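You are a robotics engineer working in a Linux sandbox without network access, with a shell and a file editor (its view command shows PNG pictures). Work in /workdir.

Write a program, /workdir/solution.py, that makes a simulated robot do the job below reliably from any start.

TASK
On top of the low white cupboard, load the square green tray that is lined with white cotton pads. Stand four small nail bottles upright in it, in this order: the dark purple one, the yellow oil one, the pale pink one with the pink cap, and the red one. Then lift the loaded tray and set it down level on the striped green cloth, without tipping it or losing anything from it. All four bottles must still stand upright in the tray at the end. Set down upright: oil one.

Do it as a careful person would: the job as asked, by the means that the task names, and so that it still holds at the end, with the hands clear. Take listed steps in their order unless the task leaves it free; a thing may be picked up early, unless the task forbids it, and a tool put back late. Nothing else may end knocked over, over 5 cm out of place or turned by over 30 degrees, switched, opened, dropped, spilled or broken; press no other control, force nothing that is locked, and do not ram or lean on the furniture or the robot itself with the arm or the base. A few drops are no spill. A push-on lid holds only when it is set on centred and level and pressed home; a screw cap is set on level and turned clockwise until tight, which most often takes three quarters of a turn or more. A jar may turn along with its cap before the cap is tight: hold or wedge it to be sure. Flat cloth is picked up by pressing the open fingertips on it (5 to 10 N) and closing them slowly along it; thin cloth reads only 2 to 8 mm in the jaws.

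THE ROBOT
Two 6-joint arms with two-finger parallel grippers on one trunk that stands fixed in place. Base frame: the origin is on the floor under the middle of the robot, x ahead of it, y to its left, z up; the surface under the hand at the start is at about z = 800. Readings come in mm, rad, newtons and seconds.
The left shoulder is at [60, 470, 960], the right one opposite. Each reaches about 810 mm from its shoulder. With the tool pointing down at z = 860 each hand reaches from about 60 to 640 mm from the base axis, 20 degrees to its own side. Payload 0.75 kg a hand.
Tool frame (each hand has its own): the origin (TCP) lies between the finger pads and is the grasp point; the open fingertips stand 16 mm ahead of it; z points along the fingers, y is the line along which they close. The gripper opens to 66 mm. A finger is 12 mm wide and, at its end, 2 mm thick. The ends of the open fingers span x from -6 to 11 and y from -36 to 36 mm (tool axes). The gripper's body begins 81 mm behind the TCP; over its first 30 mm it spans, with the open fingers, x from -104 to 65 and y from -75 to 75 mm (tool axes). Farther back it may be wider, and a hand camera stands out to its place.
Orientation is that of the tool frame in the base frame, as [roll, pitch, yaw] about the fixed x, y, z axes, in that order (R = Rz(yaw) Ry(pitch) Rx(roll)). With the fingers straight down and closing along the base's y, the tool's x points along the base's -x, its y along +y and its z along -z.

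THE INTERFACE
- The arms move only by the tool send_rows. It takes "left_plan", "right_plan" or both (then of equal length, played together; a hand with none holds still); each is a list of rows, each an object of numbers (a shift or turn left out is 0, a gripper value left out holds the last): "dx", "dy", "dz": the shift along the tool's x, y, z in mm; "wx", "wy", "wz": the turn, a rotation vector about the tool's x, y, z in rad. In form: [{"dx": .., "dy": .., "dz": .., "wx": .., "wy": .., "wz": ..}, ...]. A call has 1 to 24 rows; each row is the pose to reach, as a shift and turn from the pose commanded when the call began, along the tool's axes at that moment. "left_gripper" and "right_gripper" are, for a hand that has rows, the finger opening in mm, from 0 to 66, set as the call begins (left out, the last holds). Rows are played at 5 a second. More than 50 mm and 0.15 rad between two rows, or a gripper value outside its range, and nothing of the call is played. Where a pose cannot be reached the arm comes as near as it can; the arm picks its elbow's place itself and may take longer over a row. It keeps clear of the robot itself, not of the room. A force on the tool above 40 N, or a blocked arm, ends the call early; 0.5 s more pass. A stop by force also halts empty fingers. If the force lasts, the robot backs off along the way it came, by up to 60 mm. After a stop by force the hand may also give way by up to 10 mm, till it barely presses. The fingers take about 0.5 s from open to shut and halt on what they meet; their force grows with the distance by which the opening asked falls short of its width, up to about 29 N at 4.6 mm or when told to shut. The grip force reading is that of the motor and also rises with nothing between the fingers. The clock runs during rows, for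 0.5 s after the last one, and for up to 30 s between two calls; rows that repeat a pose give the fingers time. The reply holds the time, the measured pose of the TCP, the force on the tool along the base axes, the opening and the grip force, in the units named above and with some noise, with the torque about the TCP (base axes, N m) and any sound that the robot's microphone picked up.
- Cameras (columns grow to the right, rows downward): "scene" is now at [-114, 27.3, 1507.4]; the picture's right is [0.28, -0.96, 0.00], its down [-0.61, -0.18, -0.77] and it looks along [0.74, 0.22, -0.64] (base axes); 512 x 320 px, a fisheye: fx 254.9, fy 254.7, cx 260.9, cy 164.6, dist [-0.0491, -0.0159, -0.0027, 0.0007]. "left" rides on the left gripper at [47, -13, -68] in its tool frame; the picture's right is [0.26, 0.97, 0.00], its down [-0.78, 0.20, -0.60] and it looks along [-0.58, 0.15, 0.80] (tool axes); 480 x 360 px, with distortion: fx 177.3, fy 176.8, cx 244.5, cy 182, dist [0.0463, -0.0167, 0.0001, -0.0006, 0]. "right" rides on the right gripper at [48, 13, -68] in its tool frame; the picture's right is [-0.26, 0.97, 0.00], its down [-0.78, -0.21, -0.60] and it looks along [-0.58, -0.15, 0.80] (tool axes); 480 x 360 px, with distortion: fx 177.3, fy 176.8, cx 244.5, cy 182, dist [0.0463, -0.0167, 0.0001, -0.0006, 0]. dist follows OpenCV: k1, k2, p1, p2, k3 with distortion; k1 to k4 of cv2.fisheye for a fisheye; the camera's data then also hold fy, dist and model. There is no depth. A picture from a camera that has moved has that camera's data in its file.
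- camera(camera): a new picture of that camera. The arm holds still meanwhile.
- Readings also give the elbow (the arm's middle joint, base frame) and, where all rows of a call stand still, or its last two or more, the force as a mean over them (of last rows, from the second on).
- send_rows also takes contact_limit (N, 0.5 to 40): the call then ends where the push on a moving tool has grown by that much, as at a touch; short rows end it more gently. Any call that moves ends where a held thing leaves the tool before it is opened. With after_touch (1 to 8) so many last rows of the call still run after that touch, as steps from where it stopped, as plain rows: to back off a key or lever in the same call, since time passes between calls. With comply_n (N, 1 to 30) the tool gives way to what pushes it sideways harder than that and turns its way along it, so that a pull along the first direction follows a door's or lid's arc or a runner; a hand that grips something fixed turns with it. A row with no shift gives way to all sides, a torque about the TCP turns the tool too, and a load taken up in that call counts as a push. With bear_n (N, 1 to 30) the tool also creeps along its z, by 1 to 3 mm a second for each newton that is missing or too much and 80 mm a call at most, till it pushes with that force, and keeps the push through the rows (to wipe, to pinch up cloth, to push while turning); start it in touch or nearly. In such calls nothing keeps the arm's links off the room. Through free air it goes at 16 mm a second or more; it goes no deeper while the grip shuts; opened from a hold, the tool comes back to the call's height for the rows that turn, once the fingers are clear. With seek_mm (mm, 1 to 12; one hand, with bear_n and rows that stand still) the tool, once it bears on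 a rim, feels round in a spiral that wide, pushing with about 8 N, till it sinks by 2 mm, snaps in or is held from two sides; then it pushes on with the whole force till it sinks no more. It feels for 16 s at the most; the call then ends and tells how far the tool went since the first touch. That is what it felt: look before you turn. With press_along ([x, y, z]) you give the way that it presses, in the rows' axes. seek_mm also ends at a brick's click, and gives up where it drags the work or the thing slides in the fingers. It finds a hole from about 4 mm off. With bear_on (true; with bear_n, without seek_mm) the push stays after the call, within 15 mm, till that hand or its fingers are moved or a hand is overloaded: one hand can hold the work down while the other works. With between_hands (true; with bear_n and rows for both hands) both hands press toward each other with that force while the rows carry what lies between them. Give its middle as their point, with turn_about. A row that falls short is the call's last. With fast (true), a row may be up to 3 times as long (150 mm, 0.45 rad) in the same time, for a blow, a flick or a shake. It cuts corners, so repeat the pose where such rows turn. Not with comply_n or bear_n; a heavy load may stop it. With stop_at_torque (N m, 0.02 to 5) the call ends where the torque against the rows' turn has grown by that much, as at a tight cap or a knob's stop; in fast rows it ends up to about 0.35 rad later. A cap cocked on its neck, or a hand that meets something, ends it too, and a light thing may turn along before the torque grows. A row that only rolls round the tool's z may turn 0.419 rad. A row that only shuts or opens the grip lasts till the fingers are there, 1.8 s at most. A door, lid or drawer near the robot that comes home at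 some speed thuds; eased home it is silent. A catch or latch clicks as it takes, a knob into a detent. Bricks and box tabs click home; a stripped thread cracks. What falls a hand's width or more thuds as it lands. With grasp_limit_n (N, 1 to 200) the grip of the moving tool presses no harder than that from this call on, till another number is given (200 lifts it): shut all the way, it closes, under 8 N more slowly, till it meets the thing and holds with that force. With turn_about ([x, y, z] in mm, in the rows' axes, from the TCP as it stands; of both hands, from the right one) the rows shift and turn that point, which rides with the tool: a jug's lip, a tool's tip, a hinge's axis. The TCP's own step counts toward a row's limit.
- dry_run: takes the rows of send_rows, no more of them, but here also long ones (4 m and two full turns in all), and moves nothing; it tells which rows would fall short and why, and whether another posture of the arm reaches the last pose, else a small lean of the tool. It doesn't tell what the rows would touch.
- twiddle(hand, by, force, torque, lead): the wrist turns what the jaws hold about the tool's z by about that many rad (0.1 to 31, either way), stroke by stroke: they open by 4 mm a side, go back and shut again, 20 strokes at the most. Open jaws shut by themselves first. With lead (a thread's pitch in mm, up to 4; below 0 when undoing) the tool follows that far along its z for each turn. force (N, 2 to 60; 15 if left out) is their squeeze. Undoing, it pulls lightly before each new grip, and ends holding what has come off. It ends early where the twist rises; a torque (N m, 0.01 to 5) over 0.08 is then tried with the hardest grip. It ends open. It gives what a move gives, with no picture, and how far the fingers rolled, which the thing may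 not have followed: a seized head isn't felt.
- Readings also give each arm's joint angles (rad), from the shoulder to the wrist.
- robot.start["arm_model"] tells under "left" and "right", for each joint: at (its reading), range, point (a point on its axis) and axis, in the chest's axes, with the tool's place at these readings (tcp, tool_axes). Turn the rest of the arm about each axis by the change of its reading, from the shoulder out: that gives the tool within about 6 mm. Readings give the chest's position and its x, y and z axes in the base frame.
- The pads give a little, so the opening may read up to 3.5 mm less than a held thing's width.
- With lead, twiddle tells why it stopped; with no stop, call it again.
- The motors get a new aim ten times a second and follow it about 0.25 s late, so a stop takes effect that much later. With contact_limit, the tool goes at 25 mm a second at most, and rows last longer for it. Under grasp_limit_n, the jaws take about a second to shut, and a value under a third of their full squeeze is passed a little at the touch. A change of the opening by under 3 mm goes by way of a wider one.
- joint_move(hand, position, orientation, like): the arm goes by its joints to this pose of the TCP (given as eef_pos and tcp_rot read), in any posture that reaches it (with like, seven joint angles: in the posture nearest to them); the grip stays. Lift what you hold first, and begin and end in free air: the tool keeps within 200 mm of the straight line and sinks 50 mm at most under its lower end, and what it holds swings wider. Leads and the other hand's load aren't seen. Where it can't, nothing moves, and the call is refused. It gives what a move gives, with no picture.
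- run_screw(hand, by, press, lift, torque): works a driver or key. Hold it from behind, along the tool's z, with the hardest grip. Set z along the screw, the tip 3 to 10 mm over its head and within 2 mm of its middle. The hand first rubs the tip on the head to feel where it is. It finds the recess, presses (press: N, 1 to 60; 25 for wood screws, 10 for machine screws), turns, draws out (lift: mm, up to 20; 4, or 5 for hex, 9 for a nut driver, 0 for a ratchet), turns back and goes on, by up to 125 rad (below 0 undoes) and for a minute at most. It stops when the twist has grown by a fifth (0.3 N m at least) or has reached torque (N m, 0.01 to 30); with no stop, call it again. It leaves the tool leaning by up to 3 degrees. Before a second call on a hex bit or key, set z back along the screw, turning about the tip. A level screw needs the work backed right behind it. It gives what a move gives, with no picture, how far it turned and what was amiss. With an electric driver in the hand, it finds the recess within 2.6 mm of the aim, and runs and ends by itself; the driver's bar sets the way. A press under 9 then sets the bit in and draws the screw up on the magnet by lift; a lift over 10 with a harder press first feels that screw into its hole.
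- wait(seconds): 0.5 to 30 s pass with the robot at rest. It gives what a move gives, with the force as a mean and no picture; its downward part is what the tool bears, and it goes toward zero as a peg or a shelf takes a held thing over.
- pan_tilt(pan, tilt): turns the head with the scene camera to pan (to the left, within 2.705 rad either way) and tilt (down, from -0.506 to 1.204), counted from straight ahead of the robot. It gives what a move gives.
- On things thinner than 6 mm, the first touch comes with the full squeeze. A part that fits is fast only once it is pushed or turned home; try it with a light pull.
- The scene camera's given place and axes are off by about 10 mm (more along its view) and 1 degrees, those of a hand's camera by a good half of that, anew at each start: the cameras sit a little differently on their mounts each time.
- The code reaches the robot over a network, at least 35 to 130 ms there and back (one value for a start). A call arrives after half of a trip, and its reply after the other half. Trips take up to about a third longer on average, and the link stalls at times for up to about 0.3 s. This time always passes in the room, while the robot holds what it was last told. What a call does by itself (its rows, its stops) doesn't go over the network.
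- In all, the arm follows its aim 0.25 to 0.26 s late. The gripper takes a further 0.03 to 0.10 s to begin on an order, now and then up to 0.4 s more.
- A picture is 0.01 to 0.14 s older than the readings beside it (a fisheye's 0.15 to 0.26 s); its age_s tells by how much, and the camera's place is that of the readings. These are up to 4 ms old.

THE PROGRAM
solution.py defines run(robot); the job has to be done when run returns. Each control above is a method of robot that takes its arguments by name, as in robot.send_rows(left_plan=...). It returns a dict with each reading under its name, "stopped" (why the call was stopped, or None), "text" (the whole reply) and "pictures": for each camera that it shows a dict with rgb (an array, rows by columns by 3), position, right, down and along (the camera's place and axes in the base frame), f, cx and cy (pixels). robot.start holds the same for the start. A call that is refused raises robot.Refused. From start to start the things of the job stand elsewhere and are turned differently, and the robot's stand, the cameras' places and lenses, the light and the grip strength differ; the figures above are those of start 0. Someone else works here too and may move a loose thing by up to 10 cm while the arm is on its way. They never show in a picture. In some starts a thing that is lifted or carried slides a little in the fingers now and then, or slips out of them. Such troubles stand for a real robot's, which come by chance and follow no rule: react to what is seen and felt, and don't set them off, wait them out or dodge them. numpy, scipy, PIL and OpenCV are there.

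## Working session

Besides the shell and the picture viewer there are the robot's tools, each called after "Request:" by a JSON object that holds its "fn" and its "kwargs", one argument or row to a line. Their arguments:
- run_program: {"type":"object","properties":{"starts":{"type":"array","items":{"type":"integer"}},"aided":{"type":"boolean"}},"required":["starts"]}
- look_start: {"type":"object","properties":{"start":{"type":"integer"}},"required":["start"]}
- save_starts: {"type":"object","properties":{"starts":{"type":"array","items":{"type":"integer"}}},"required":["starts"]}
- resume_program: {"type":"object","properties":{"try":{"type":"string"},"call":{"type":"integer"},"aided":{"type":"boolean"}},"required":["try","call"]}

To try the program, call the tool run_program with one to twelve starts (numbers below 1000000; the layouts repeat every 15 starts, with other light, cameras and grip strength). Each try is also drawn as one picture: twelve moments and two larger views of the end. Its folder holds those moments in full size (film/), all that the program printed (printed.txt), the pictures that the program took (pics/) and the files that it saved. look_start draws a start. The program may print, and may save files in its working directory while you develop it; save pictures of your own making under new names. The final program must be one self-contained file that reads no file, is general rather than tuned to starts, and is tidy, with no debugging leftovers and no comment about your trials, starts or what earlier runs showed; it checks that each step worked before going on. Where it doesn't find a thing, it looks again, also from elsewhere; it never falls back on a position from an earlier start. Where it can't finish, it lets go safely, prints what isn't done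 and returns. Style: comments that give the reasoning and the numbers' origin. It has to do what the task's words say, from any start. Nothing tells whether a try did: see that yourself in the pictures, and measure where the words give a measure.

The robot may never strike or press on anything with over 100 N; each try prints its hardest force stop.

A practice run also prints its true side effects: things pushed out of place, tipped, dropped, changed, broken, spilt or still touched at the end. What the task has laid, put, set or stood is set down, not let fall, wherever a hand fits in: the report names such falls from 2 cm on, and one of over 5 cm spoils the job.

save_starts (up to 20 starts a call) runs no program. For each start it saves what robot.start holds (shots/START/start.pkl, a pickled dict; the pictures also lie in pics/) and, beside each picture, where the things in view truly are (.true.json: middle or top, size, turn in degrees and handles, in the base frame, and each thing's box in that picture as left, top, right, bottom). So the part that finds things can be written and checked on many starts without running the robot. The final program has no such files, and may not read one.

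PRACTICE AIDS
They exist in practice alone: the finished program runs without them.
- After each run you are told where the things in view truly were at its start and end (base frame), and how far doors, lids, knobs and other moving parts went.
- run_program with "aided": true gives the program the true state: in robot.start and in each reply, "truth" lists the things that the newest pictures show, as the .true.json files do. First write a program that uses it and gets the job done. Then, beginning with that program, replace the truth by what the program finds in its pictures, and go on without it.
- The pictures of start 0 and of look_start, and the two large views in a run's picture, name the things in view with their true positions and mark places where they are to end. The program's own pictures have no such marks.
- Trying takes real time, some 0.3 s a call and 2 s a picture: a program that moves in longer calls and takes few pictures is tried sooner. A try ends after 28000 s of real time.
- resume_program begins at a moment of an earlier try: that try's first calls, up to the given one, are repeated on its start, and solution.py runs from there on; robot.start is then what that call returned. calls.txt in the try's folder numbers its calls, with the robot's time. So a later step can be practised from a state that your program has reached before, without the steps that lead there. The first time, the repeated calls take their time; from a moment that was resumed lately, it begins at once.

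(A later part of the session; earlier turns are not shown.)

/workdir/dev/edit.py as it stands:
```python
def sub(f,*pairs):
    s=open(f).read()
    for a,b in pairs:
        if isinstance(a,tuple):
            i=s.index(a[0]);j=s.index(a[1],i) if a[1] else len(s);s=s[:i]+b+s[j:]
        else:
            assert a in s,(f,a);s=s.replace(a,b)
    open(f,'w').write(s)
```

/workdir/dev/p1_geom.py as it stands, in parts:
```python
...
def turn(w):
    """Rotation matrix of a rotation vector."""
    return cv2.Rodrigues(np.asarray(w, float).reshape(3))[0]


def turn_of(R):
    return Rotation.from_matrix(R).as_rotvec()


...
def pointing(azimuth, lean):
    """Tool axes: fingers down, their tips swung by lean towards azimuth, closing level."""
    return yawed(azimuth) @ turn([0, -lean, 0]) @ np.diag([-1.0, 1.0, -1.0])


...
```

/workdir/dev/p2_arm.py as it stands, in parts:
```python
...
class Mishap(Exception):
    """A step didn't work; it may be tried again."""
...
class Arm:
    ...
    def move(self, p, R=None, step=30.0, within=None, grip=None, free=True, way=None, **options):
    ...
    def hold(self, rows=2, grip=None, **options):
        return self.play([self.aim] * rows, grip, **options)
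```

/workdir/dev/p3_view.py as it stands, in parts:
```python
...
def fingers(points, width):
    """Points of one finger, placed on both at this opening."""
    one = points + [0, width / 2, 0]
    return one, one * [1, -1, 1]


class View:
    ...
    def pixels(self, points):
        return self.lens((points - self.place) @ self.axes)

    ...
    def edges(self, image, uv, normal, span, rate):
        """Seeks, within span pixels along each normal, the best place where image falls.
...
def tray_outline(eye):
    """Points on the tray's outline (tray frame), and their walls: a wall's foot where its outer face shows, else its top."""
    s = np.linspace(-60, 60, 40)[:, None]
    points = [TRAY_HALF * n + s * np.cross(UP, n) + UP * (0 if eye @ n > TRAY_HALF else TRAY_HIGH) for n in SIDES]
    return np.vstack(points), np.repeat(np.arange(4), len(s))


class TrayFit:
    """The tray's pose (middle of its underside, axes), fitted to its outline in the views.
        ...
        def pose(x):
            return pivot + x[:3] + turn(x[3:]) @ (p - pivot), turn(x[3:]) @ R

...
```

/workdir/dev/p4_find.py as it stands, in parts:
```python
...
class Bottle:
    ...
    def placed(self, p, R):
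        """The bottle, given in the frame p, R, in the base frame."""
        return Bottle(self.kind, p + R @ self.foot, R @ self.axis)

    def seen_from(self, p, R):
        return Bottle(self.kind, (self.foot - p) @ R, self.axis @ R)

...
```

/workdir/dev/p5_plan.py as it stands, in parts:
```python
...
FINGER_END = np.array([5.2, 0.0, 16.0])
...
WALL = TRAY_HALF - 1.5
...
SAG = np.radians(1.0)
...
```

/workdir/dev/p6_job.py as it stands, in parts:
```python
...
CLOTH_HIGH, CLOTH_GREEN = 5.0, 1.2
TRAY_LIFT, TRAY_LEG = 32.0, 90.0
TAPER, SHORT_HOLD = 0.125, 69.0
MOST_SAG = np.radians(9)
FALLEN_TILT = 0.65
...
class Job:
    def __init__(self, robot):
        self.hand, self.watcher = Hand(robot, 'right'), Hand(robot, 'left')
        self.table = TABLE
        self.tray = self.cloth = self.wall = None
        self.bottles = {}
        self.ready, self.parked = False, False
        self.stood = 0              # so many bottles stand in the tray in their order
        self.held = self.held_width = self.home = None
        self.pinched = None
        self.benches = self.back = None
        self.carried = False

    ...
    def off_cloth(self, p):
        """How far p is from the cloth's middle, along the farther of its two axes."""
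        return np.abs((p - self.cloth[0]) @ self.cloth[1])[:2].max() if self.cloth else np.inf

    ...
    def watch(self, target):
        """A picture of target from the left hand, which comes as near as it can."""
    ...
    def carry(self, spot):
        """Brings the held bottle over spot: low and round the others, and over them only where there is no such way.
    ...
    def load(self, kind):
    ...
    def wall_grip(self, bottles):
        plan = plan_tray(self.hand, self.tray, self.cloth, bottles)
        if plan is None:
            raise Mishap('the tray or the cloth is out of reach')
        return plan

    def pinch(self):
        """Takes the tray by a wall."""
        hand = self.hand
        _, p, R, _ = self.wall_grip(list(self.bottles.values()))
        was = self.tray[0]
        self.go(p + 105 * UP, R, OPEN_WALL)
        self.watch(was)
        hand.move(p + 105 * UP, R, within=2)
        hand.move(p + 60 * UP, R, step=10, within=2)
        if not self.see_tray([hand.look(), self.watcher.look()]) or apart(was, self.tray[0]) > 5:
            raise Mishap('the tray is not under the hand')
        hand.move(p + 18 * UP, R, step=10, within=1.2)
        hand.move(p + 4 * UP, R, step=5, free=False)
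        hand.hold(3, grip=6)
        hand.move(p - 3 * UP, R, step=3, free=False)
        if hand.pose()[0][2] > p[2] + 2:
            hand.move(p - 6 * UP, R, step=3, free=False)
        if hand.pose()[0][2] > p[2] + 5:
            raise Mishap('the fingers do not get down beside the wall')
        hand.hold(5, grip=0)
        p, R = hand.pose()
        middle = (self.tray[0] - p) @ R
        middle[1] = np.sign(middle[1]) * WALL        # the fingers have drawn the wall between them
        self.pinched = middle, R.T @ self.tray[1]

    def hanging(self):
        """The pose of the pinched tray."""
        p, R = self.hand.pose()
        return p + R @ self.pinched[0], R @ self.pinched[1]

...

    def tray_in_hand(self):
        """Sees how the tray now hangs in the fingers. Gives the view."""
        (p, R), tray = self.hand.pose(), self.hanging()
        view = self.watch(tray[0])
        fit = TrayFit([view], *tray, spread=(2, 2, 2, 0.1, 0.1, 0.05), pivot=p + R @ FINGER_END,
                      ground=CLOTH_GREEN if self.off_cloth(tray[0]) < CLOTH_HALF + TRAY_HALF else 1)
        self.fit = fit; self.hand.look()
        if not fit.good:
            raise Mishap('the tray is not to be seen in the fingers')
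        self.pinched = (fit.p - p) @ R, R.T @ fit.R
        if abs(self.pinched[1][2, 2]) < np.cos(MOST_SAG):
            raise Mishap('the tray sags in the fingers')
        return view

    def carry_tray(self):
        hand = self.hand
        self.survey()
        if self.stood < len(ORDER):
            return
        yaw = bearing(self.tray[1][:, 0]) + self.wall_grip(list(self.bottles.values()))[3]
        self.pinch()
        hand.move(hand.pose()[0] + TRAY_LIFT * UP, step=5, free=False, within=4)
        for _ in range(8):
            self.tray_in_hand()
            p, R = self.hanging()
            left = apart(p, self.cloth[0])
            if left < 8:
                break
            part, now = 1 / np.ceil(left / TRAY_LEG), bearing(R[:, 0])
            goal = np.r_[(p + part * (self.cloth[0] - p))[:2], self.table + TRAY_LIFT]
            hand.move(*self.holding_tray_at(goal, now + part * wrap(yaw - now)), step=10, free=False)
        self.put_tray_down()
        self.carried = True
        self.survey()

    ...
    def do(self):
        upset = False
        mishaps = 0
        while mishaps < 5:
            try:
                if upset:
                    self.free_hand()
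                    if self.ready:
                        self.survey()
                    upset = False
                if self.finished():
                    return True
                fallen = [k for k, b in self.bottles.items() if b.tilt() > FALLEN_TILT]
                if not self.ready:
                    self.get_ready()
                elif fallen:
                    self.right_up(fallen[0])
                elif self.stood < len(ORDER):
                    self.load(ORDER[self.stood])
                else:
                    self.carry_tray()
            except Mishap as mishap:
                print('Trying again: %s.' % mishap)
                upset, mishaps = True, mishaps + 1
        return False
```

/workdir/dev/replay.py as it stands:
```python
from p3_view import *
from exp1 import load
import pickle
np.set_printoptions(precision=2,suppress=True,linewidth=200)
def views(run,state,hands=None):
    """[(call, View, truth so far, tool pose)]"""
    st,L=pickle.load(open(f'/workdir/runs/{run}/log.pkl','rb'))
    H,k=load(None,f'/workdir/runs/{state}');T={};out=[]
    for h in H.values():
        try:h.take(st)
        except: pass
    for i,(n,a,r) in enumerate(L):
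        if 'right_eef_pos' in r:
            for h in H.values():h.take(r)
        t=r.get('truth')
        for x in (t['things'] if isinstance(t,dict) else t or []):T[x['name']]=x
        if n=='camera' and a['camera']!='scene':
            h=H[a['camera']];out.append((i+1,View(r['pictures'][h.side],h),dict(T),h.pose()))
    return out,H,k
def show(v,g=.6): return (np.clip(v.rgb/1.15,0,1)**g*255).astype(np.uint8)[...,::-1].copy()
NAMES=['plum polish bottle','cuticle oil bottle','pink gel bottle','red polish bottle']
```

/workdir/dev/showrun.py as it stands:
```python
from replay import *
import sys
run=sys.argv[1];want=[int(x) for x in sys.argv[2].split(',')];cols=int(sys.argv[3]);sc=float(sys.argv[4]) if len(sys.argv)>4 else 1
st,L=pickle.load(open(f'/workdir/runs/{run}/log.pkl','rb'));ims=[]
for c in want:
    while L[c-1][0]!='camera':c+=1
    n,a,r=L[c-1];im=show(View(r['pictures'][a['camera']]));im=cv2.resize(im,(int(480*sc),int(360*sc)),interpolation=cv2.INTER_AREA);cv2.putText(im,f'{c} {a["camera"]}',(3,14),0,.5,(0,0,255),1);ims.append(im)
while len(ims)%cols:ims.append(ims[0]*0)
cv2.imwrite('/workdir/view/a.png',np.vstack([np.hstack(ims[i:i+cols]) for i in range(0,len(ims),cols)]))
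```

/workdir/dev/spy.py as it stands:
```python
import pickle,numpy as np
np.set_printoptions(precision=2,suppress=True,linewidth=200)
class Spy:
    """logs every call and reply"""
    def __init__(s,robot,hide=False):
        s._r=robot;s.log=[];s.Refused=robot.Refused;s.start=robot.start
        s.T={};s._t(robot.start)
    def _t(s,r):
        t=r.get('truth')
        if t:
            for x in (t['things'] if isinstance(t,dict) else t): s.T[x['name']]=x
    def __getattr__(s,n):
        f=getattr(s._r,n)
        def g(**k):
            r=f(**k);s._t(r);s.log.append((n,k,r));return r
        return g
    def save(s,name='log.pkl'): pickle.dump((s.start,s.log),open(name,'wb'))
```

```bash
cd /workdir/dev; python events.py 018; head -12 ../runs/018_start15/trace.txt | cut -c1-200; grep -h "pinch\|tray_in_hand" ../runs/018_start1[457]/trace.txt | cut -c1-200; n=$(grep tray_in_hand ../runs/018_start14/trace.txt | head -1 | cut -d' ' -f1); m=$(grep tray_in_hand ../runs/018_start15/trace.txt | tail -1 | cut -d' ' -f1); python showrun.py 018_start15 $((m-1)),$m 2 1.3
```

```text
018_start14 ['True'] 177 tip 1.5 tilts 1 1 1 1 | 
018_start15 ['True'] 185 tip 2.2 tilts 1 1 0 1 | 
018_start17 ['True'] 183 tip 2.6 tilts 1 1 2 2 | 
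43 62s get_ready miss 0.5 14 z 803.5 tray (-1.2,-0.1,0.0) cloth (2.0,0.0,0.0) (-0.0,0.1,0.3) (0.4,1.2,0.1) (-1.3,1.3,1.3) (-1.6,1.2,-0.3) (-0.2,-0.8,0.3,0.5,0.3,-0.6)
55 109s pick purple tool (24.9,-0.0,66.3) err (-3.8,-0.7,1.5) tilt 0.4 true (545.0,-89.0,800.0) tilt 2 yaw -90.0 w 16.9
57 112s in_hand purple tool (25.1,-0.0,66.1) err (-4.6,-0.6,1.4) tilt 1.1 true (544.0,-89.0,819.0) tilt 1 yaw -90.0 w 16.9
65 128s in_hand purple tool (25.7,-0.0,66.2) err (-3.9,-0.9,-1.3) tilt 0.3 true (355.0,-73.0,823.0) tilt 2 yaw -75.0 w 16.9
71 138s load purple in tray (-13.9,36.7,1.3) err (-1.3,-0.9,-0.7) true (354.0,-72.0,802.0) tilt 0 yaw -75.0 tray (-1.2,-0.8,0.0) true (392.0,-63.0,800.0) tilt 0 yaw -7.0
76 147s pick oil tool (39.8,-0.0,59.6) err (-1.8,-0.8,1.2) tilt 0.1 true (544.0,10.0,800.0) tilt 1 yaw -90.0 w 16.9
79 151s in_hand oil tool (40.4,0.0,59.5) err (-3.5,-1.6,1.2) tilt 0.6 true (545.0,10.0,819.0) tilt 1 yaw -90.0 w 17.1
87 166s in_hand oil tool (41.2,0.0,59.5) err (-2.9,-2.3,-0.6) tilt 0.7 true (368.0,-26.0,821.0) tilt 1 yaw -79.0 w 17.1
93 175s load oil in tray (36.4,30.7,1.0) err (-1.7,-1.6,-1.0) true (367.0,-23.0,802.0) tilt 0 yaw -79.0 tray (-0.7,-1.5,0.0) true (392.0,-63.0,800.0) tilt 0 yaw -7.0
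98 183s pick pink tool (48.3,0.0,56.3) err (-3.3,-3.7,1.1) tilt 0.3 true (500.0,100.0,800.0) tilt 1 yaw -90.0 w 16.2
100 186s in_hand pink tool (47.7,0.0,56.8) err (-3.3,-3.8,0.1) tilt 0.5 true (500.0,100.0,820.0) tilt 1 yaw -90.0 w 16.0
105 194s in_hand pink tool (47.8,0.0,57.6) err (-3.5,-3.1,-0.4) tilt 0.2 true (465.0,9.0,819.0) tilt 1 yaw -92.0 w 16.2
147 268s pinch tip (367.5,-230.0,1.5) 0.4 (-2.8,-1.4,-0.4) true (369.0,-164.0,800.0) tilt 0 yaw 3.0
150 271s tray_in_hand tip (366.4,-231.4,31.2) 0.4 true (368.0,-165.0,829.0) tilt 1 yaw 3.0 [1, 1, 1, 1] True (-5.6,-0.8,-0.4) (-1.0,-1.0,0.0)
154 275s tray_in_hand tip (368.4,-292.1,31.5) 0.4 true (372.0,-226.0,830.0) tilt 1 yaw 2.0 [1, 2, 2, 1] True (-5.5,-1.6,-1.2) (0.2,1.0,-0.0)
158 280s tray_in_hand tip (370.2,-353.4,32.8) 0.4 true (375.0,-287.0,831.0) tilt 1 yaw 1.0 [1, 1, 1, 1] True (-5.2,-3.3,-1.0) (-0.4,0.4,0.0)
162 286s tray_in_hand tip (373.1,-412.1,31.5) 0.4 true (379.0,-346.0,830.0) tilt 1 yaw -1.0 [1, 1, 1, 1] True (-4.5,-3.8,-3.4) (-2.5,-3.0,0.0)
154 280s pinch tip (384.0,-124.7,2.2) 0.5 (3.1,2.7,0.7) true (392.0,-61.0,800.0) tilt 0 yaw -8.0
158 285s tray_in_hand tip (384.1,-125.5,34.4) 0.7 true (393.0,-62.0,831.0) tilt 1 yaw -8.0 [1, 1, 1, 1] True (-1.6,-0.6,-0.3) (-1.1,0.6,0.0)
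162 289s tray_in_hand tip (398.8,-187.9,32.1) 0.7 true (405.0,-124.0,830.0) tilt 1 yaw -5.0 [1, 1, 1, 1] True (-0.9,-1.4,-1.2) (0.0,0.1,-0.0)
166 295s tray_in_hand tip (413.0,-249.1,33.2) 0.7 true (416.0,-185.0,831.0) tilt 0 yaw -3.0 [1, 1, 1, 0] True (1.5,-2.8,-1.0) (-0.7,0.8,0.0)
170 301s tray_in_hand tip (426.5,-309.3,31.5) 0.7 true (427.0,-246.0,831.0) tilt 1 yaw 0.0 [1, 1, 1, 1] True (0.4,-1.4,-2.3) (-0.7,-1.7,0.0)
148 267s pinch tip (414.5,-71.7,2.6) 0.4 (-10.0,-11.4,-0.2) true (410.0,-7.0,800.0) tilt 0 yaw -89.0
152 272s tray_in_hand tip (414.5,-72.1,33.0) 0.4 true (410.0,-8.0,830.0) tilt 1 yaw -90.0 [1, 1, 1, 1] True (7.3,-0.4,-1.3) (-1.4,-0.8,0.0)
156 276s tray_in_hand tip (418.9,-153.0,32.8) 0.4 true (416.0,-89.0,831.0) tilt 1 yaw -90.0 [1, 1, 1, 2] True (7.1,-1.3,0.2) (-0.9,0.3,0.0)
160 283s tray_in_hand tip (421.3,-233.3,29.8) 0.4 true (419.0,-169.0,830.0) tilt 2 yaw -90.0 [3, 2, 2, 2] True (8.3,-1.2,1.2) (1.0,0.1,-0.0)
164 289s tray_in_hand tip (425.4,-313.3,29.5) 0.4 true (423.0,-249.0,829.0) tilt 2 yaw -90.0 [2, 2, 2, 2] True (8.7,-1.0,-0.1) (-0.6,-3.0,0.0)
```

View /workdir/view/a.png

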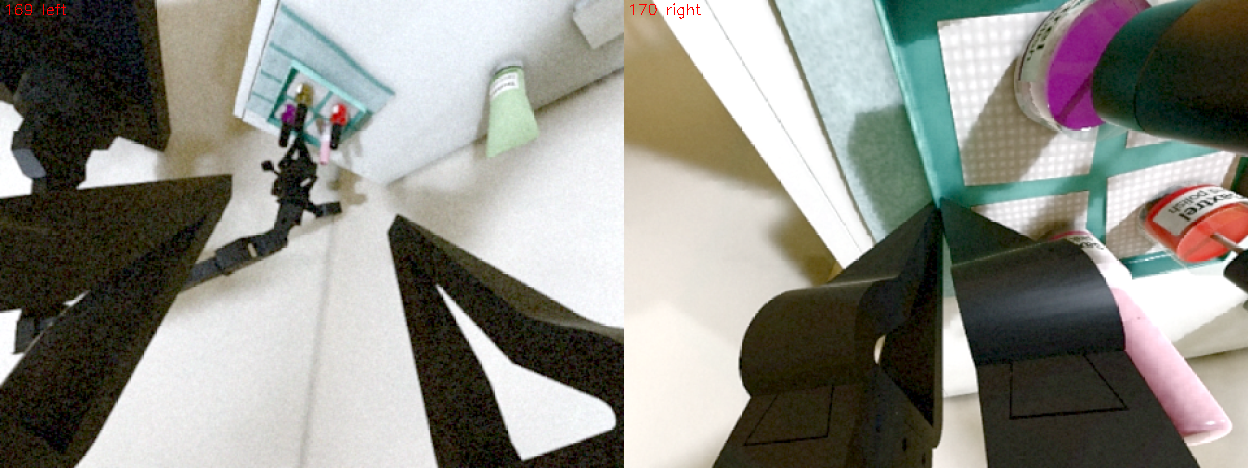

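```bash
cd /workdir/dev; cat > an24.py <<'E'
from replay import *
from p6_job import *
import sys,re,glob
ims=[]
for d in sorted(sum([glob.glob(f'/workdir/runs/{a}*') for a in sys.argv[1:]],[])):
    run=d.split('/')[-1];V,H,k=views(run,run+'/state.pkl');V={c:(v,T,p) for c,v,T,p in V};tr=open(d+'/trace.txt').read();S=pickle.load(open(d+'/snaps.pkl','rb'))
    c0=int(re.findall(r'(\d+) \S+ pinch',tr)[0]);k=pickle.loads(S[c0])[1];pin=k['pinched'];loc=[b.seen_from(*k['tray']) for b in k['bottles'].values()]
    for c in map(int,re.findall(r'(\d+) \S+ tray_in_hand',tr)):
        vr,T,(p,R)=V[c];vl=V[c-1][0];tray=p+R@pin[0],R@pin[1];B=[b.placed(*tray) for b in loc];out=[]
        g=CLOTH_GREEN if np.abs((tray[0]-k['cloth'][0])[:2]).max()<165 else 1
        for vs in([vl],[vr],[vl,vr]):
            f=TrayFit(vs,*tray,spread=(2,2,2,.1,.1,.05),pivot=p+R@FINGER_END,ground=g,bottles=B)
            out+=[f.good,getattr(f,'counts',0),np.degrees(R.T@turn_of(f.R@tray[1].T)).round(1)]
        print(run[-7:],c,T['cotton pad tray']['tilt'],*out)
    im=show(vr)
    for e in f.edges[1][2]:cv2.circle(im,tuple(e.round().astype(int).tolist()),1,(0,0,255),-1)
    for e in vr.pixels(f.p+tray_outline(f.R.T@(vr.place-f.p))[0]@f.R.T):cv2.circle(im,tuple(e.round().astype(int).tolist()),0,(255,0,0),-1)
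    ims.append(im)
cv2.imwrite('../view/a.png',np.hstack(ims[:3]))
E
python an24.py 018
```

```text
start14 150 1 True [27 40  7  3] [ 1.  -1.  -0.9] False [ 6  0  0 16] [ 0.4 -0.4  0.5] True [32 40  7 12] [ 1.8 -1.5 -0.8]
start14 154 1 True [20 40 35 13] [ 1.  -0.2  0. ] False 0 [0. 0. 0.] True [26 40 35 16] [ 0.3 -0.5 -0.2]
start14 158 1 True [20 40 33  8] [ 1.5 -0.6 -0.2] False [6 0 0 8] [0.2 0.2 0.7] True [26 40 35 15] [ 1.1 -0.6 -0.2]
start14 162 1 True [12 40 34  7] [ 2.8 -3.7  0. ] False [ 6  0  0 10] [ 1.2 -0.8  0.7] True [17 40 35 13] [ 3.8 -4.5 -0.4]
start15 158 1 True [40 40  6 10] [ 1.1  0.7 -0.2] False [ 0  0 17  5] [ 0.7 -0.4  0.2] True [40 40 22 16] [ 0.7  0.4 -0. ]
start15 162 1 True [40 23 13 12] [0.8 0.9 0.4] False [0 0 7 5] [ 0.7 -0.1  0.2] True [40 23 21 17] [0.6 0.4 0.1]
start15 166 0 True [40 18  7  9] [1.2 1.8 1.1] False [0 0 7 5] [-0.5  0.3 -1. ] True [40 22 11 14] [1.8 0.6 0.1]
start15 170 1 True [38 27 17  7] [ 1.8 -0.3  0.8] False [0 0 7 5] [ 0.5 -0.3  0.2] True [40 28 23 12] [ 2.  -0.5  0.5]
start17 152 1 True [ 9 40 40 12] [ 1.5 -0.7 -0.2] False [ 0  0  0 13] [-0.2 -0.1  0.3] True [ 9 40 40 26] [ 1.7 -0.6 -0.1]
start17 156 1 True [ 9 40 38 11] [ 2.4 -0.6 -0.3] False 0 [-0.  -0.4  0.7] True [ 9 40 38 21] [ 2.1 -0.   0.1]
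start17 160 2 True [12 40 28 14] [ 1.3 -0.5 -0. ] False 0 [0. 0. 0.] True [12 40 27 20] [ 1.1 -0.4  0.1]
start17 164 2 True [10 40 34  8] [ 2.2 -4.1  0.8] False 0 [0. 0. 0.] True [10 40 35 14] [ 2.2 -4.2  0.7]
```

View /workdir/view/a.png

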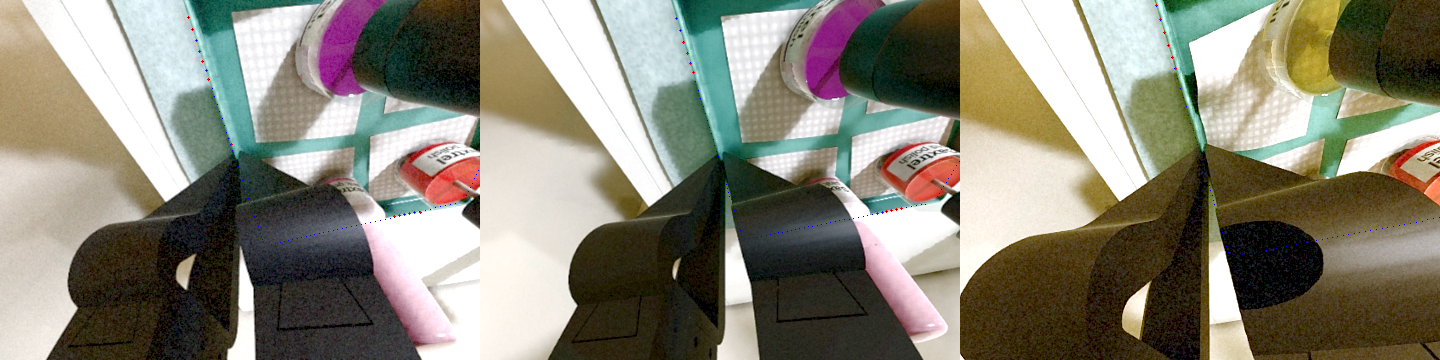

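```bash
cd /workdir/dev; cat > an25.py <<'E'
import pickle,sys,glob,numpy as np,collections
names=collections.Counter()
for d in sorted(sum([glob.glob(f'/workdir/runs/{a}*') for a in sys.argv[1:]],[])):
    st,L=pickle.load(open(d+'/log.pkl','rb'));first={};out={}
    for i,(n,a,r) in enumerate([(0,0,st)]+L):
        t=r.get('truth') or []
        for x in (t['things'] if isinstance(t,dict) else t):
            k=x['name']
            if 'centre' not in x or any(s in k for s in('polish b','oil b','gel b','pad')):continue
            c=np.array(x['centre']);first.setdefault(k,[])
            if all(np.linalg.norm(c-f)>4 for f in first[k]):first[k].append(c)
    for k,v in first.items():
        names[k]+=1
        if len(v)>1:out[k]=np.round(v).astype(int).tolist()
    if out:print(d[-11:],out)
print(names)
print({k:v[0].tolist() for k,v in first.items()})
E
python an25.py 013 014 017 018 | cut -c1-1500
```

```text
/013_start2 {'cotton bud': [[604, 70, 804], [612, 69, 804]]}
/013_start3 {'cotton bud': [[604, 70, 804], [612, 69, 804], [620, 70, 804]]}
014_start10 {'cotton bud': [[604, 70, 804], [612, 69, 804], [620, 70, 804]]}
014_start11 {'cotton bud': [[604, 70, 804], [612, 69, 804]]}
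/014_start4 {'cotton bud': [[554, 70, 804], [562, 69, 804]]}
/014_start5 {'cotton bud': [[604, 70, 804], [612, 69, 804]]}
/014_start6 {'cotton bud': [[604, 70, 804], [612, 69, 804]]}
/014_start7 {'cotton bud': [[654, 20, 804], [662, 19, 804], [670, 20, 804]]}
/014_start8 {'cotton bud': [[604, 70, 804], [612, 69, 804]]}
/014_start9 {'cotton bud': [[554, 20, 804], [562, 19, 804]]}
017_start12 {'cotton bud': [[554, 70, 804], [562, 69, 804]]}
017_start13 {'cotton bud': [[554, 70, 804], [562, 69, 804]]}
017_start16 {'cotton bud': [[604, 70, 804], [612, 69, 804]]}
017_start17 {'cotton bud': [[604, 70, 804], [612, 69, 804], [620, 70, 804]]}
017_start19 {'cotton bud': [[554, 70, 804], [562, 69, 804]]}
017_start20 {'cotton bud': [[604, 70, 804], [612, 69, 804], [620, 70, 804]]}
017_start21 {'cotton bud': [[604, 70, 804], [612, 69, 804], [620, 70, 804]]}
018_start15 {'cotton bud': [[604, 70, 804], [612, 69, 804]]}
018_start17 {'cotton bud': [[604, 70, 804], [612, 69, 804], [620, 70, 804]]}
Counter({'small terry cloth': 22, 'spray bottle trigger': 22, 'spray bottle': 22, 'lid': 22, 'body lotion pump bottle pump': 21, 'hand cream tube': 21, 'hand cream cap': 21, 'cotton bud box lid': 21, 'cotton bud box': 21, 'cotton bud': 21, 'polish remover bottle': 18})
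{'small terry cloth': [427.0, -252.0, 803.0], 'spray bottle trigger': [363.0, 310.0, 1025.0], 'spray bottle': [400.0, 310.0, 935.0], 'hand cream tube': [620.0, -50.0, 865.0], 'body lotion pump bottle pump': [620.0, 320.0, 998.0], 'lid': [620.0, 190.0, 927.0], 'hand cream cap': [620.0, -50.0, 806.0], 'cotton bud box lid': [620.0, 70.0, 819.0], 'cotton bud box': [620.0, 70.0, 811.0], 'cotton bud': [604.0, 70.0, 804.0], 'polish remover bottle': [620.0, 190.0, 866.0]}
```

```bash
cd /workdir/dev; python - <<'E'
from edit import sub
sub('p6_job.py',
("MOST_SAG = np.radians(9)","LEAST_SAG, MOST_SAG = np.radians(5.5), np.radians(10)"),
(("    def tray_in_hand(self):","    def carry_tray"),'''    def tray_in_hand(self):
        """Sees whether the tray has turned in the fingers. From so far off a turn under LEAST_SAG may be the picture's error."""
        (p, R), tray = self.hand.pose(), self.hanging()
        fit = TrayFit([self.watch(tray[0])], *tray, spread=(2, 2, 2, 0.1, 0.1, 0.05), pivot=p + R @ FINGER_END,
                      ground=CLOTH_GREEN if self.off_cloth(tray[0]) < CLOTH_HALF + TRAY_HALF else 1)
        self.fit = fit
        if not fit.good:
            raise Mishap('the tray is not to be seen in the fingers')
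        if np.linalg.norm(turn_of(fit.R @ tray[1].T)) > LEAST_SAG:
            self.pinched = (fit.p - p) @ R, R.T @ fit.R
        if abs(self.pinched[1][2, 2]) < np.cos(MOST_SAG):
            raise Mishap('the tray sags in the fingers')

'''),
("        self.pinched = middle, R.T @ self.tray[1]","        self.pinched = middle, R.T @ turn(-SAG * np.cross(UP, self.tray[1] @ SIDES[wall])) @ self.tray[1]"),
("        _, p, R, _ = self.wall_grip(list(self.bottles.values()))\n        was = self.tray[0]\n","        wall, p, R, _ = self.wall_grip(list(self.bottles.values()))\n        was = self.tray[0]\n        p[2] += self.ground(p)[2] - was[2]       # the tray may lie across the cloth's edge\n"),
("        upset = False\n        mishaps = 0","        mishaps = 0"),
("if upset:","if self.upset:"),("                    upset = False","                    self.upset = False"),("upset, mishaps = True","self.upset, mishaps = True"),
("self.ready, self.parked = False, False","self.ready = self.parked = self.upset = False"))
E
python - <<'E'
import sys;sys.path.insert(0,'/workdir/dev')
from p6_job import *
out=np.array([0,-1.,0]);along=np.cross(UP,out)
print(turn(-SAG*along)@(-out*63), turn(SAG*along)@pointing(0,0)[:,2])
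E
grep -n " pick \| in_hand\| load\|pinch" ../runs/018_start1[457]/trace.txt | cut -d' ' -f1,3,4 | sed 's/.*start//; s/\/trace.txt:[0-9]*//' | tr '\n' ';'
```

```text
[ 0.         62.99040479 -1.09950161] [ 0.          0.01745241 -0.9998477 ]
14:48 pick purple;14:51 in_hand purple;14:59 in_hand purple;14:65 load purple;14:70 pick oil;14:72 in_hand oil;14:76 in_hand oil;14:81 in_hand oil;14:87 load oil;14:92 pick pink;14:94 in_hand pink;14:102 in_hand pink;14:108 load pink;14:113 pick red;14:115 in_hand red;14:121 in_hand red;14:127 load red;14:147 pinch tip;15:55 pick purple;15:57 in_hand purple;15:65 in_hand purple;15:71 load purple;15:76 pick oil;15:79 in_hand oil;15:87 in_hand oil;15:93 load oil;15:98 pick pink;15:100 in_hand pink;15:105 in_hand pink;15:109 in_hand pink;15:115 load pink;15:120 pick red;15:122 in_hand red;15:127 in_hand red;15:129 in_hand red;15:135 load red;15:154 pinch tip;17:48 pick purple;17:50 in_hand purple;17:58 in_hand purple;17:64 load purple;17:69 pick oil;17:72 in_hand oil;17:80 in_hand oil;17:86 load oil;17:93 pick pink;17:95 in_hand pink;17:101 in_hand pink;17:107 load pink;17:112 pick red;17:114 in_hand red;17:120 in_hand red;17:126 load red;17:148 pinch tip;
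```

```bash
cd /workdir/dev; cat > inject.py <<'E'
from p6_job import *
def drop_on_wall(side,along,off):
    """drops the held bottle with its axis off mm outside the wall that faces side (base frame)"""
    def todo(job):
        n=max(SIDES@job.tray[1].T,key=lambda n:n@side)
        job.carry(job.tray[0]+n*(WALL+off)+along*np.cross(UP,n)+2*UP)
        job.hand.hold(6,grip=50)
        job.upset=True
        return job.do()
    return todo
def drop_tray(part):
    def todo(job):
        hand=job.hand
        hand.move(hand.pose()[0]+TRAY_LIFT*UP,step=5,free=False,within=4)
        p,R=job.hanging()
        if part:hand.move(hand.pose()[0]+part*(job.cloth[0]-p)*[1,1,0],step=10,free=False)
        hand.hold(3,grip=5);hand.hold(3,grip=0)
        job.upset=True
        return job.do()
    return todo
E
cat > mk.sh <<'E'
#!/bin/bash
# mk.sh run call 'todo expr'
cat > /workdir/solution.py <<X
import sys; sys.path.insert(0,'/workdir/dev')
import tracer
from inject import *
def run(robot): tracer.run(robot,('$1',$2),$3)
X
E
chmod +x mk.sh; ./mk.sh 018_start15 100 'drop_on_wall(np.array([0,1,0]),-25,-9)'
```

```text
(no output)
```

Request:
{"fn": "resume_program", "kwargs": {
  "try": "runs/018_start15",
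  "call": 100,
  "aided": true
}}

```text
start 15: the program ran to its end; ended at 471 s after 139 calls; force stops 0; side effects: none; picture: runs/019_start15/film.png
truly, at the start (base frame, mm): plum polish bottle middle [545.0, -90.0, 823.0], turned -90.0 degrees; pad tray top [392.0, -63.0, 804.0], turned -7.0 degrees; cuticle oil bottle middle [545.0, 10.0, 823.0], turned -90.0 degrees; pink gel bottle middle [500.0, 100.0, 823.0], turned -90.0 degrees; red polish bottle middle [390.0, 110.0, 823.0], turned -90.0 degrees; cotton pad tray middle [392.0, -63.0, 806.0], turned -7.0 degrees; small terry cloth middle [427.0, -252.0, 803.0], its own corners [[328.0, -148.0, 803.0], [322.0, -346.0, 803.0], [521.0, -352.0, 803.0], [527.0, -155.0, 803.0]], 100% lying open; red polish brush middle [390.0, 110.0, 841.0], turned -90.0 degrees; spray bottle trigger middle [363.0, 310.0, 1025.0], turned to -0.0 degrees (shut 0.0, open 20.0); pink gel brush middle [500.0, 100.0, 841.0], turned -90.0 degrees; spray bottle middle [400.0, 310.0, 935.0], turned 0.0 degrees; cotton pad middle [370.0, -25.0, 802.0], its own corners [[339.0, -49.0, 802.0], [390.0, -52.0, 802.0], [400.0, -2.0, 802.0], [350.0, 1.0, 802.0]], 100% lying open; cotton pad middle [429.0, -33.0, 802.0], its own corners [[400.0, -58.0, 802.0], [450.0, -59.0, 802.0], [458.0, -8.0, 802.0], [408.0, -8.0, 802.0]], 100% lying open; cuticle oil brush middle [545.0, 10.0, 841.0], turned -90.0 degrees; cotton pad middle [362.0, -85.0, 802.0], its own corners [[330.0, -105.0, 802.0], [379.0, -114.0, 802.0], [395.0, -65.0, 802.0], [345.0, -57.0, 802.0]], 100% lying open; cotton pad middle [422.0, -93.0, 802.0], its own corners [[390.0, -115.0, 802.0], [440.0, -120.0, 802.0], [453.0, -71.0, 802.0], [403.0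, -66.0, 802.0]], 100% lying open
truly, at the end (base frame, mm): plum polish bottle middle [393.0, -262.0, 830.0], turned -67.0 degrees; pad tray top [429.0, -244.0, 809.0], turned 0.0 degrees; cuticle oil bottle middle [399.0, -211.0, 830.0], turned -71.0 degrees; pink gel bottle middle [470.0, -261.0, 831.0], turned -46.0 degrees; red polish bottle middle [461.0, -209.0, 830.0], turned -62.0 degrees; cotton pad tray middle [429.0, -244.0, 811.0], turned 0.0 degrees; small terry cloth middle [427.0, -250.0, 803.0], its own corners [[327.0, -147.0, 803.0], [323.0, -344.0, 803.0], [521.0, -349.0, 803.0], [526.0, -152.0, 803.0]], 100% lying open; plum polish brush middle [393.0, -262.0, 848.0], turned -67.0 degrees; cuticle oil brush middle [399.0, -211.0, 848.0], turned -71.0 degrees; pink gel brush middle [470.0, -261.0, 848.0], turned -46.0 degrees; red polish brush middle [461.0, -209.0, 848.0], turned -62.0 degrees; spray bottle middle [400.0, 310.0, 935.0], turned 0.0 degrees; cotton pad middle [403.0, -271.0, 807.0], its own corners [[373.0, -295.0, 807.0], [423.0, -297.0, 807.0], [432.0, -247.0, 807.0], [383.0, -245.0, 807.0]], 100% lying open; cotton pad middle [402.0, -212.0, 807.0], its own corners [[375.0, -239.0, 807.0], [425.0, -235.0, 807.0], [429.0, -185.0, 807.0], [378.0, -188.0, 807.0]], 100% lying open; cotton pad middle [463.0, -272.0, 807.0], its own corners [[436.0, -300.0, 807.0], [486.0, -296.0, 807.0], [490.0, -245.0, 807.0], [440.0, -249.0, 807.0]], 100% lying open; cotton pad middle [461.0, -210.0, 807.0], its own corners [[436.0, -239.0, 807.0], [486.0, -232.0, 807.0], [486.0, -182.0, 807.0], [436.0, -188.0, 807.0]], 100% lying open
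truly, parts that move: spray bottle trigger turns from 0 (shut) to 20 (open) degrees: -0 at the start, -0 to -0 on the way, -0 at the end; body lotion pump bottle pump slides from 0 (shut) to 13 (open) mm: -0 at the start, -0 to -0 on the way, -0 at the end
```

```bash
cd /workdir/dev; cut -c1-220 ../runs/019_start15/trace.txt
```

```text
3 191s in_hand pink tool (47.9,0.0,57.1) err (-1.9,-4.1,0.1) tilt 0.3 true (462.0,46.0,820.0) tilt 1 yaw -75.0 w 16.2
8 203s free_hand
15 217s survey tray (-1.2,-0.0,0.0) cloth (2.0,3.0,0.0) (-1.5,-0.9,-1.2) (-1.7,-0.7,-0.9) (-8.0,21.2,35.7) (-0.7,0.9,-0.3) 2 False true (392.0,-63.0,800.0) tilt 0 yaw -7.0
21 238s take_fallen pink tool (64.5,-0.0,11.5) err (-6.6,20.3,34.7) tilt 103.0 true (418.0,-54.0,794.0) tilt 91 yaw 5.0 w 16.9
35 271s fetch pink (424.8,-208.4,821.4) (19.0,-98.1,-3.2) true (426.0,-209.0,796.0) tilt 93 yaw 19.0
43 292s take_fallen pink tool (52.0,0.0,45.0) err (-6.3,22.7,23.3) tilt 91.8 true (426.0,-209.0,796.0) tilt 92 yaw 18.0 w 16.7
46 299s in_hand pink tool (54.5,0.0,43.9) err (-2.0,1.3,-0.5) tilt 0.8 true (420.0,-169.0,816.0) tilt 1 yaw -61.0 w 16.7
54 319s right_up pink true (421.0,-167.0,805.0) tilt 1 yaw -60.0
59 326s pick pink tool (23.2,0.0,68.0) err (-3.3,-1.2,-0.4) tilt 0.6 true (421.0,-166.0,805.0) tilt 0 yaw -60.0 w 16.7
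61 329s in_hand pink tool (23.4,0.0,67.7) err (-2.6,-1.5,-0.3) tilt 0.5 true (420.0,-166.0,822.0) tilt 0 yaw -60.0 w 16.7
67 338s in_hand pink tool (23.9,0.0,67.8) err (-3.5,-1.9,0.2) tilt 0.6 true (429.0,-82.0,821.0) tilt 0 yaw -54.0 w 16.7
73 348s load pink in tray (-13.2,-39.3,2.4) err (-2.2,-1.2,0.4) true (431.0,-81.0,802.0) tilt 0 yaw -54.0 tray (-0.5,-1.0,0.0) true (392.0,-63.0,800.0) tilt 0 yaw -7.0
78 356s pick red tool (34.8,0.0,62.5) err (-2.3,-1.7,0.4) tilt 0.3 true (391.0,110.0,800.0) tilt 0 yaw -90.0 w 16.9
80 359s in_hand red tool (34.0,0.0,62.3) err (-1.6,-1.3,-0.0) tilt 0.4 true (390.0,109.0,820.0) tilt 0 yaw -90.0 w 16.9
86 370s in_hand red tool (34.2,0.0,62.3) err (-1.5,-2.5,0.4) tilt 0.2 true (430.0,-29.0,822.0) tilt 0 yaw -71.0 w 16.9
92 379s load red in tray (37.2,-31.7,1.3) err (-1.3,-0.6,-0.7) true (429.0,-30.0,802.0) tilt 0 yaw -70.0 tray (-0.1,-0.8,0.0) true (392.0,-63.0,800.0) tilt 0 yaw -7.0
99 392s survey tray (-1.3,0.1,0.0) cloth (2.0,1.0,0.0) (-1.3,-0.6,-1.4) (-1.4,-0.2,-1.1) (0.1,-0.2,-0.8) (-0.1,0.8,-0.3) 4 False true (392.0,-63.0,800.0) tilt 0 yaw -7.0
113 419s pinch tip (383.6,-124.5,2.4) 0.5 (0.3,0.3,0.1) true (393.0,-61.0,800.0) tilt 0 yaw -7.0
115 422s tray_in_hand tip (382.0,-126.3,32.0) 0.5 true (391.0,-63.0,828.0) tilt 1 yaw -7.0 [2, 1, 1, 1] True (-1.6,-0.4,0.5) (-1.3,1.3,0.0)
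118 426s tray_in_hand tip (398.1,-188.2,30.9) 0.5 true (405.0,-125.0,828.0) tilt 0 yaw -5.0 [0, 0, 0, 0] True (-1.9,0.0,0.8) (0.6,0.7,-0.0)
121 432s tray_in_hand tip (413.5,-249.4,31.7) 0.5 true (418.0,-186.0,829.0) tilt 0 yaw -3.0 [0, 0, 0, 0] True (-0.1,-2.0,1.4) (-1.9,1.8,0.0)
124 438s tray_in_hand tip (429.7,-311.1,31.1) 0.5 true (430.0,-247.0,829.0) tilt 1 yaw 0.0 [0, 1, 1, 1] True (0.6,-1.4,-0.4) (-1.9,-2.5,0.0)
139 471s survey tray (-1.5,-1.3,0.0) cloth (-1.0,4.0,0.0) (-1.2,-0.6,-1.4) (-1.8,0.1,-1.3) (0.6,-0.3,-1.2) (0.4,0.5,-0.9) 4 True true (429.0,-244.0,805.0) tilt 0 yaw 0.0
RESULT True
```

View /workdir/runs/019_start15/film.png

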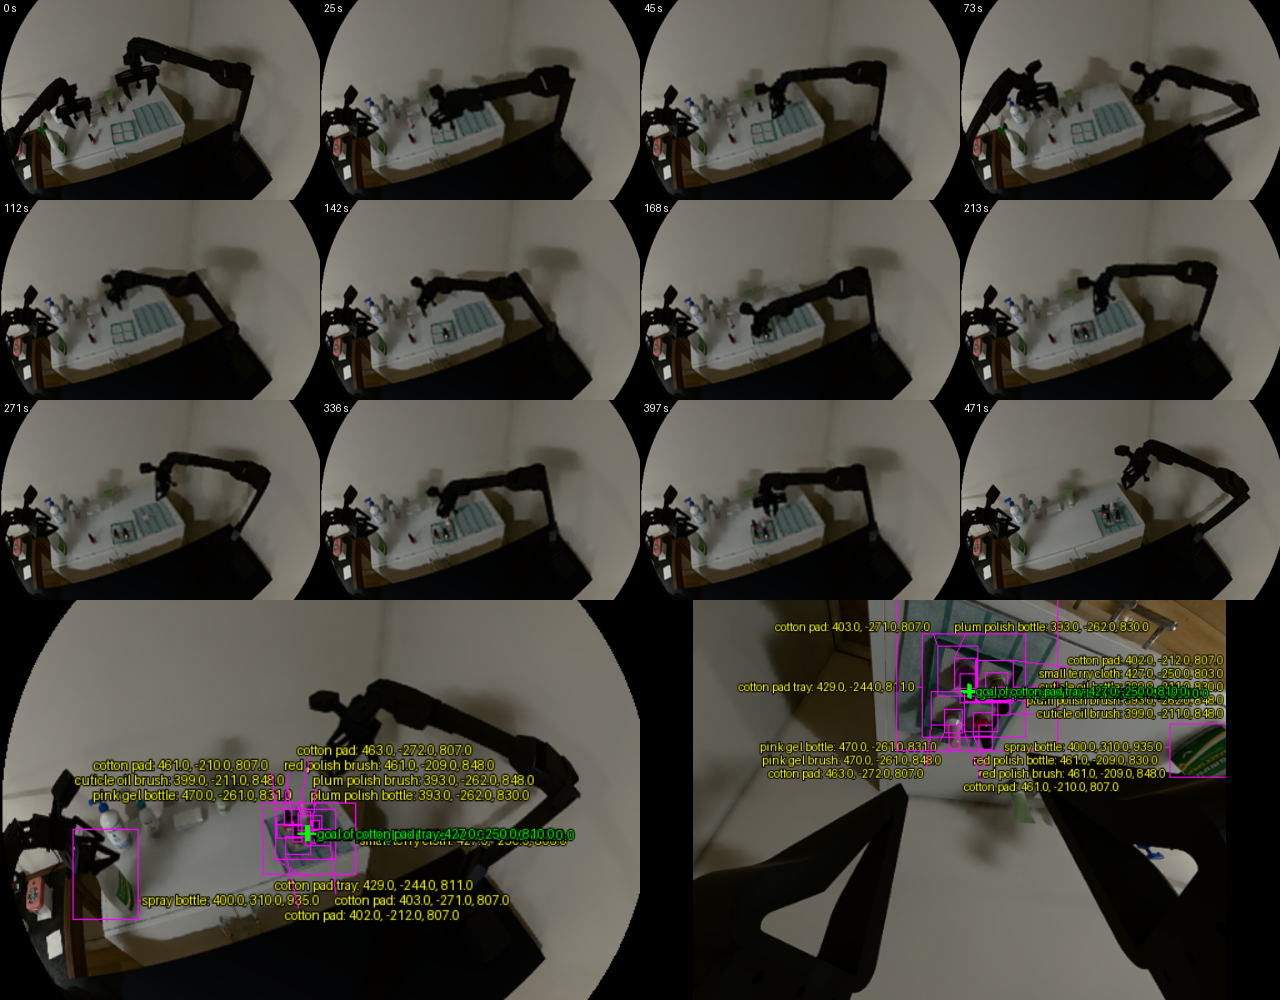

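```bash
cd /workdir/dev; ./mk.sh 018_start17 148 'drop_tray(0.55)'
```

```text
(no output)
```

Request:
{"fn": "resume_program", "kwargs": {
  "try": "runs/018_start17",
  "call": 148,
  "aided": true
}}

```text
start 17: the program ran to its end; ended at 1340 s after 164 calls; force stops 0; side effects: red polish tipped; plum polish tipped; pink gel tipped; cuticle oil tipped; picture: runs/020_start17/film.png
truly, at the start (base frame, mm): plum polish bottle middle [545.0, -90.0, 823.0], turned -90.0 degrees; pad tray top [411.0, -8.0, 804.0], turned -90.0 degrees; cuticle oil bottle middle [545.0, 10.0, 823.0], turned -90.0 degrees; pink gel bottle middle [500.0, 100.0, 823.0], turned -90.0 degrees; red polish bottle middle [390.0, 110.0, 823.0], turned -90.0 degrees; cotton pad tray middle [411.0, -8.0, 806.0], turned -90.0 degrees; small terry cloth middle [427.0, -252.0, 803.0], its own corners [[328.0, -148.0, 803.0], [322.0, -346.0, 803.0], [521.0, -352.0, 803.0], [527.0, -155.0, 803.0]], 100% lying open; spray bottle trigger middle [363.0, 310.0, 1025.0], turned to -0.0 degrees (shut 0.0, open 20.0); red polish brush middle [390.0, 110.0, 841.0], turned -90.0 degrees; spray bottle middle [400.0, 310.0, 935.0], turned 0.0 degrees; pink gel brush middle [500.0, 100.0, 841.0], turned -90.0 degrees; cotton pad middle [386.0, -42.0, 802.0], its own corners [[360.0, -13.0, 802.0], [361.0, -64.0, 802.0], [411.0, -70.0, 802.0], [410.0, -19.0, 802.0]], 100% lying open; cotton pad middle [385.0, 18.0, 802.0], its own corners [[361.0, 48.0, 802.0], [359.0, -2.0, 802.0], [409.0, -11.0, 802.0], [410.0, 39.0, 802.0]], 100% lying open; cotton pad middle [446.0, -41.0, 802.0], its own corners [[417.0, -15.0, 802.0], [423.0, -65.0, 802.0], [474.0, -66.0, 802.0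], [468.0, -16.0, 802.0]], 100% lying open; plum polish brush middle [545.0, -90.0, 841.0], turned -90.0 degrees; cotton pad middle [445.0, 19.0, 802.0], its own corners [[418.0, 46.0, 802.0], [422.0, -4.0, 802.0], [472.0, -8.0, 802.0], [469.0, 43.0, 802.0]], 100% lying open
truly, at the end (base frame, mm): plum polish bottle middle [427.0, -130.0, 819.0], turned -43.0 degrees; pad tray top [420.0, -147.0, 808.0], turned -91.0 degrees; cuticle oil bottle middle [381.0, -232.0, 827.0], turned 47.0 degrees; pink gel bottle middle [459.0, -237.0, 818.0], turned 167.0 degrees; red polish bottle middle [508.0, -266.0, 818.0], turned -80.0 degrees; cotton pad tray middle [420.0, -147.0, 810.0], turned -91.0 degrees; small terry cloth middle [429.0, -256.0, 803.0], its own corners [[327.0, -159.0, 803.0], [327.0, -355.0, 803.0], [526.0, -351.0, 803.0], [525.0, -155.0, 803.0]], 100% lying open; pink gel brush middle [459.0, -254.0, 817.0], turned 167.0 degrees; cuticle oil brush middle [382.0, -249.0, 822.0], turned 47.0 degrees; red polish brush middle [525.0, -263.0, 817.0], turned -80.0 degrees; cotton pad middle [450.0, -180.0, 809.0], its own corners [[417.0, -165.0, 809.0], [437.0, -208.0, 809.0], [483.0, -193.0, 806.0], [461.0, -151.0, 807.0]], 100% lying open; cotton pad middle [399.0, -180.0, 808.0], its own corners [[369.0, -157.0, 806.0], [378.0, -206.0, 809.0], [428.0, -204.0, 809.0], [419.0, -155.0, 807.0]], 100% lying open; cotton pad middle [460.0, -155.0, 808.0], its own corners [[447.0, -119.0, 804.0], [429.0, -167.0, 807.0], [474.0, -191.0, 808.0], [486.0, -143.0, 819.0]], 100% lying open; spray bottle middle [400.0, 310.0, 935.0], turned 0.0 degrees; cotton pad middle [394.0, -130.0, 805.0], its own corners [[369.0, -101.0, 803.0], [369.0, -151.0, 806.0], [419.0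, -159.0, 807.0], [419.0, -109.0, 804.0]], 100% lying open; plum polish brush middle [443.0, -122.0, 817.0], turned -43.0 degrees
truly, parts that move: spray bottle trigger turns from 0 (shut) to 20 (open) degrees: -0 at the start, -0 to -0 on the way, -0 at the end; body lotion pump bottle pump slides from 0 (shut) to 13 (open) mm: -0 at the start, -0 to -0 on the way, -0 at the end
Trying again: the purple bottle is not to be seen.
Trying again: the purple bottle is not to be seen.
Trying again: the purple bottle is not to be seen.
Trying again: the purple bottle is not to be seen.
Trying again: the purple bottle is not to be seen.
```

```bash
cd /workdir/dev; cut -c1-220 ../runs/020_start17/trace.txt
```

```text
13 300s free_hand
44 survey MISHAP the purple bottle is not to be seen
44 496s free_hand
74 survey MISHAP the purple bottle is not to be seen
74 705s free_hand
104 survey MISHAP the purple bottle is not to be seen
104 909s free_hand
134 survey MISHAP the purple bottle is not to be seen
134 1130s free_hand
164 survey MISHAP the purple bottle is not to be seen
RESULT False
```

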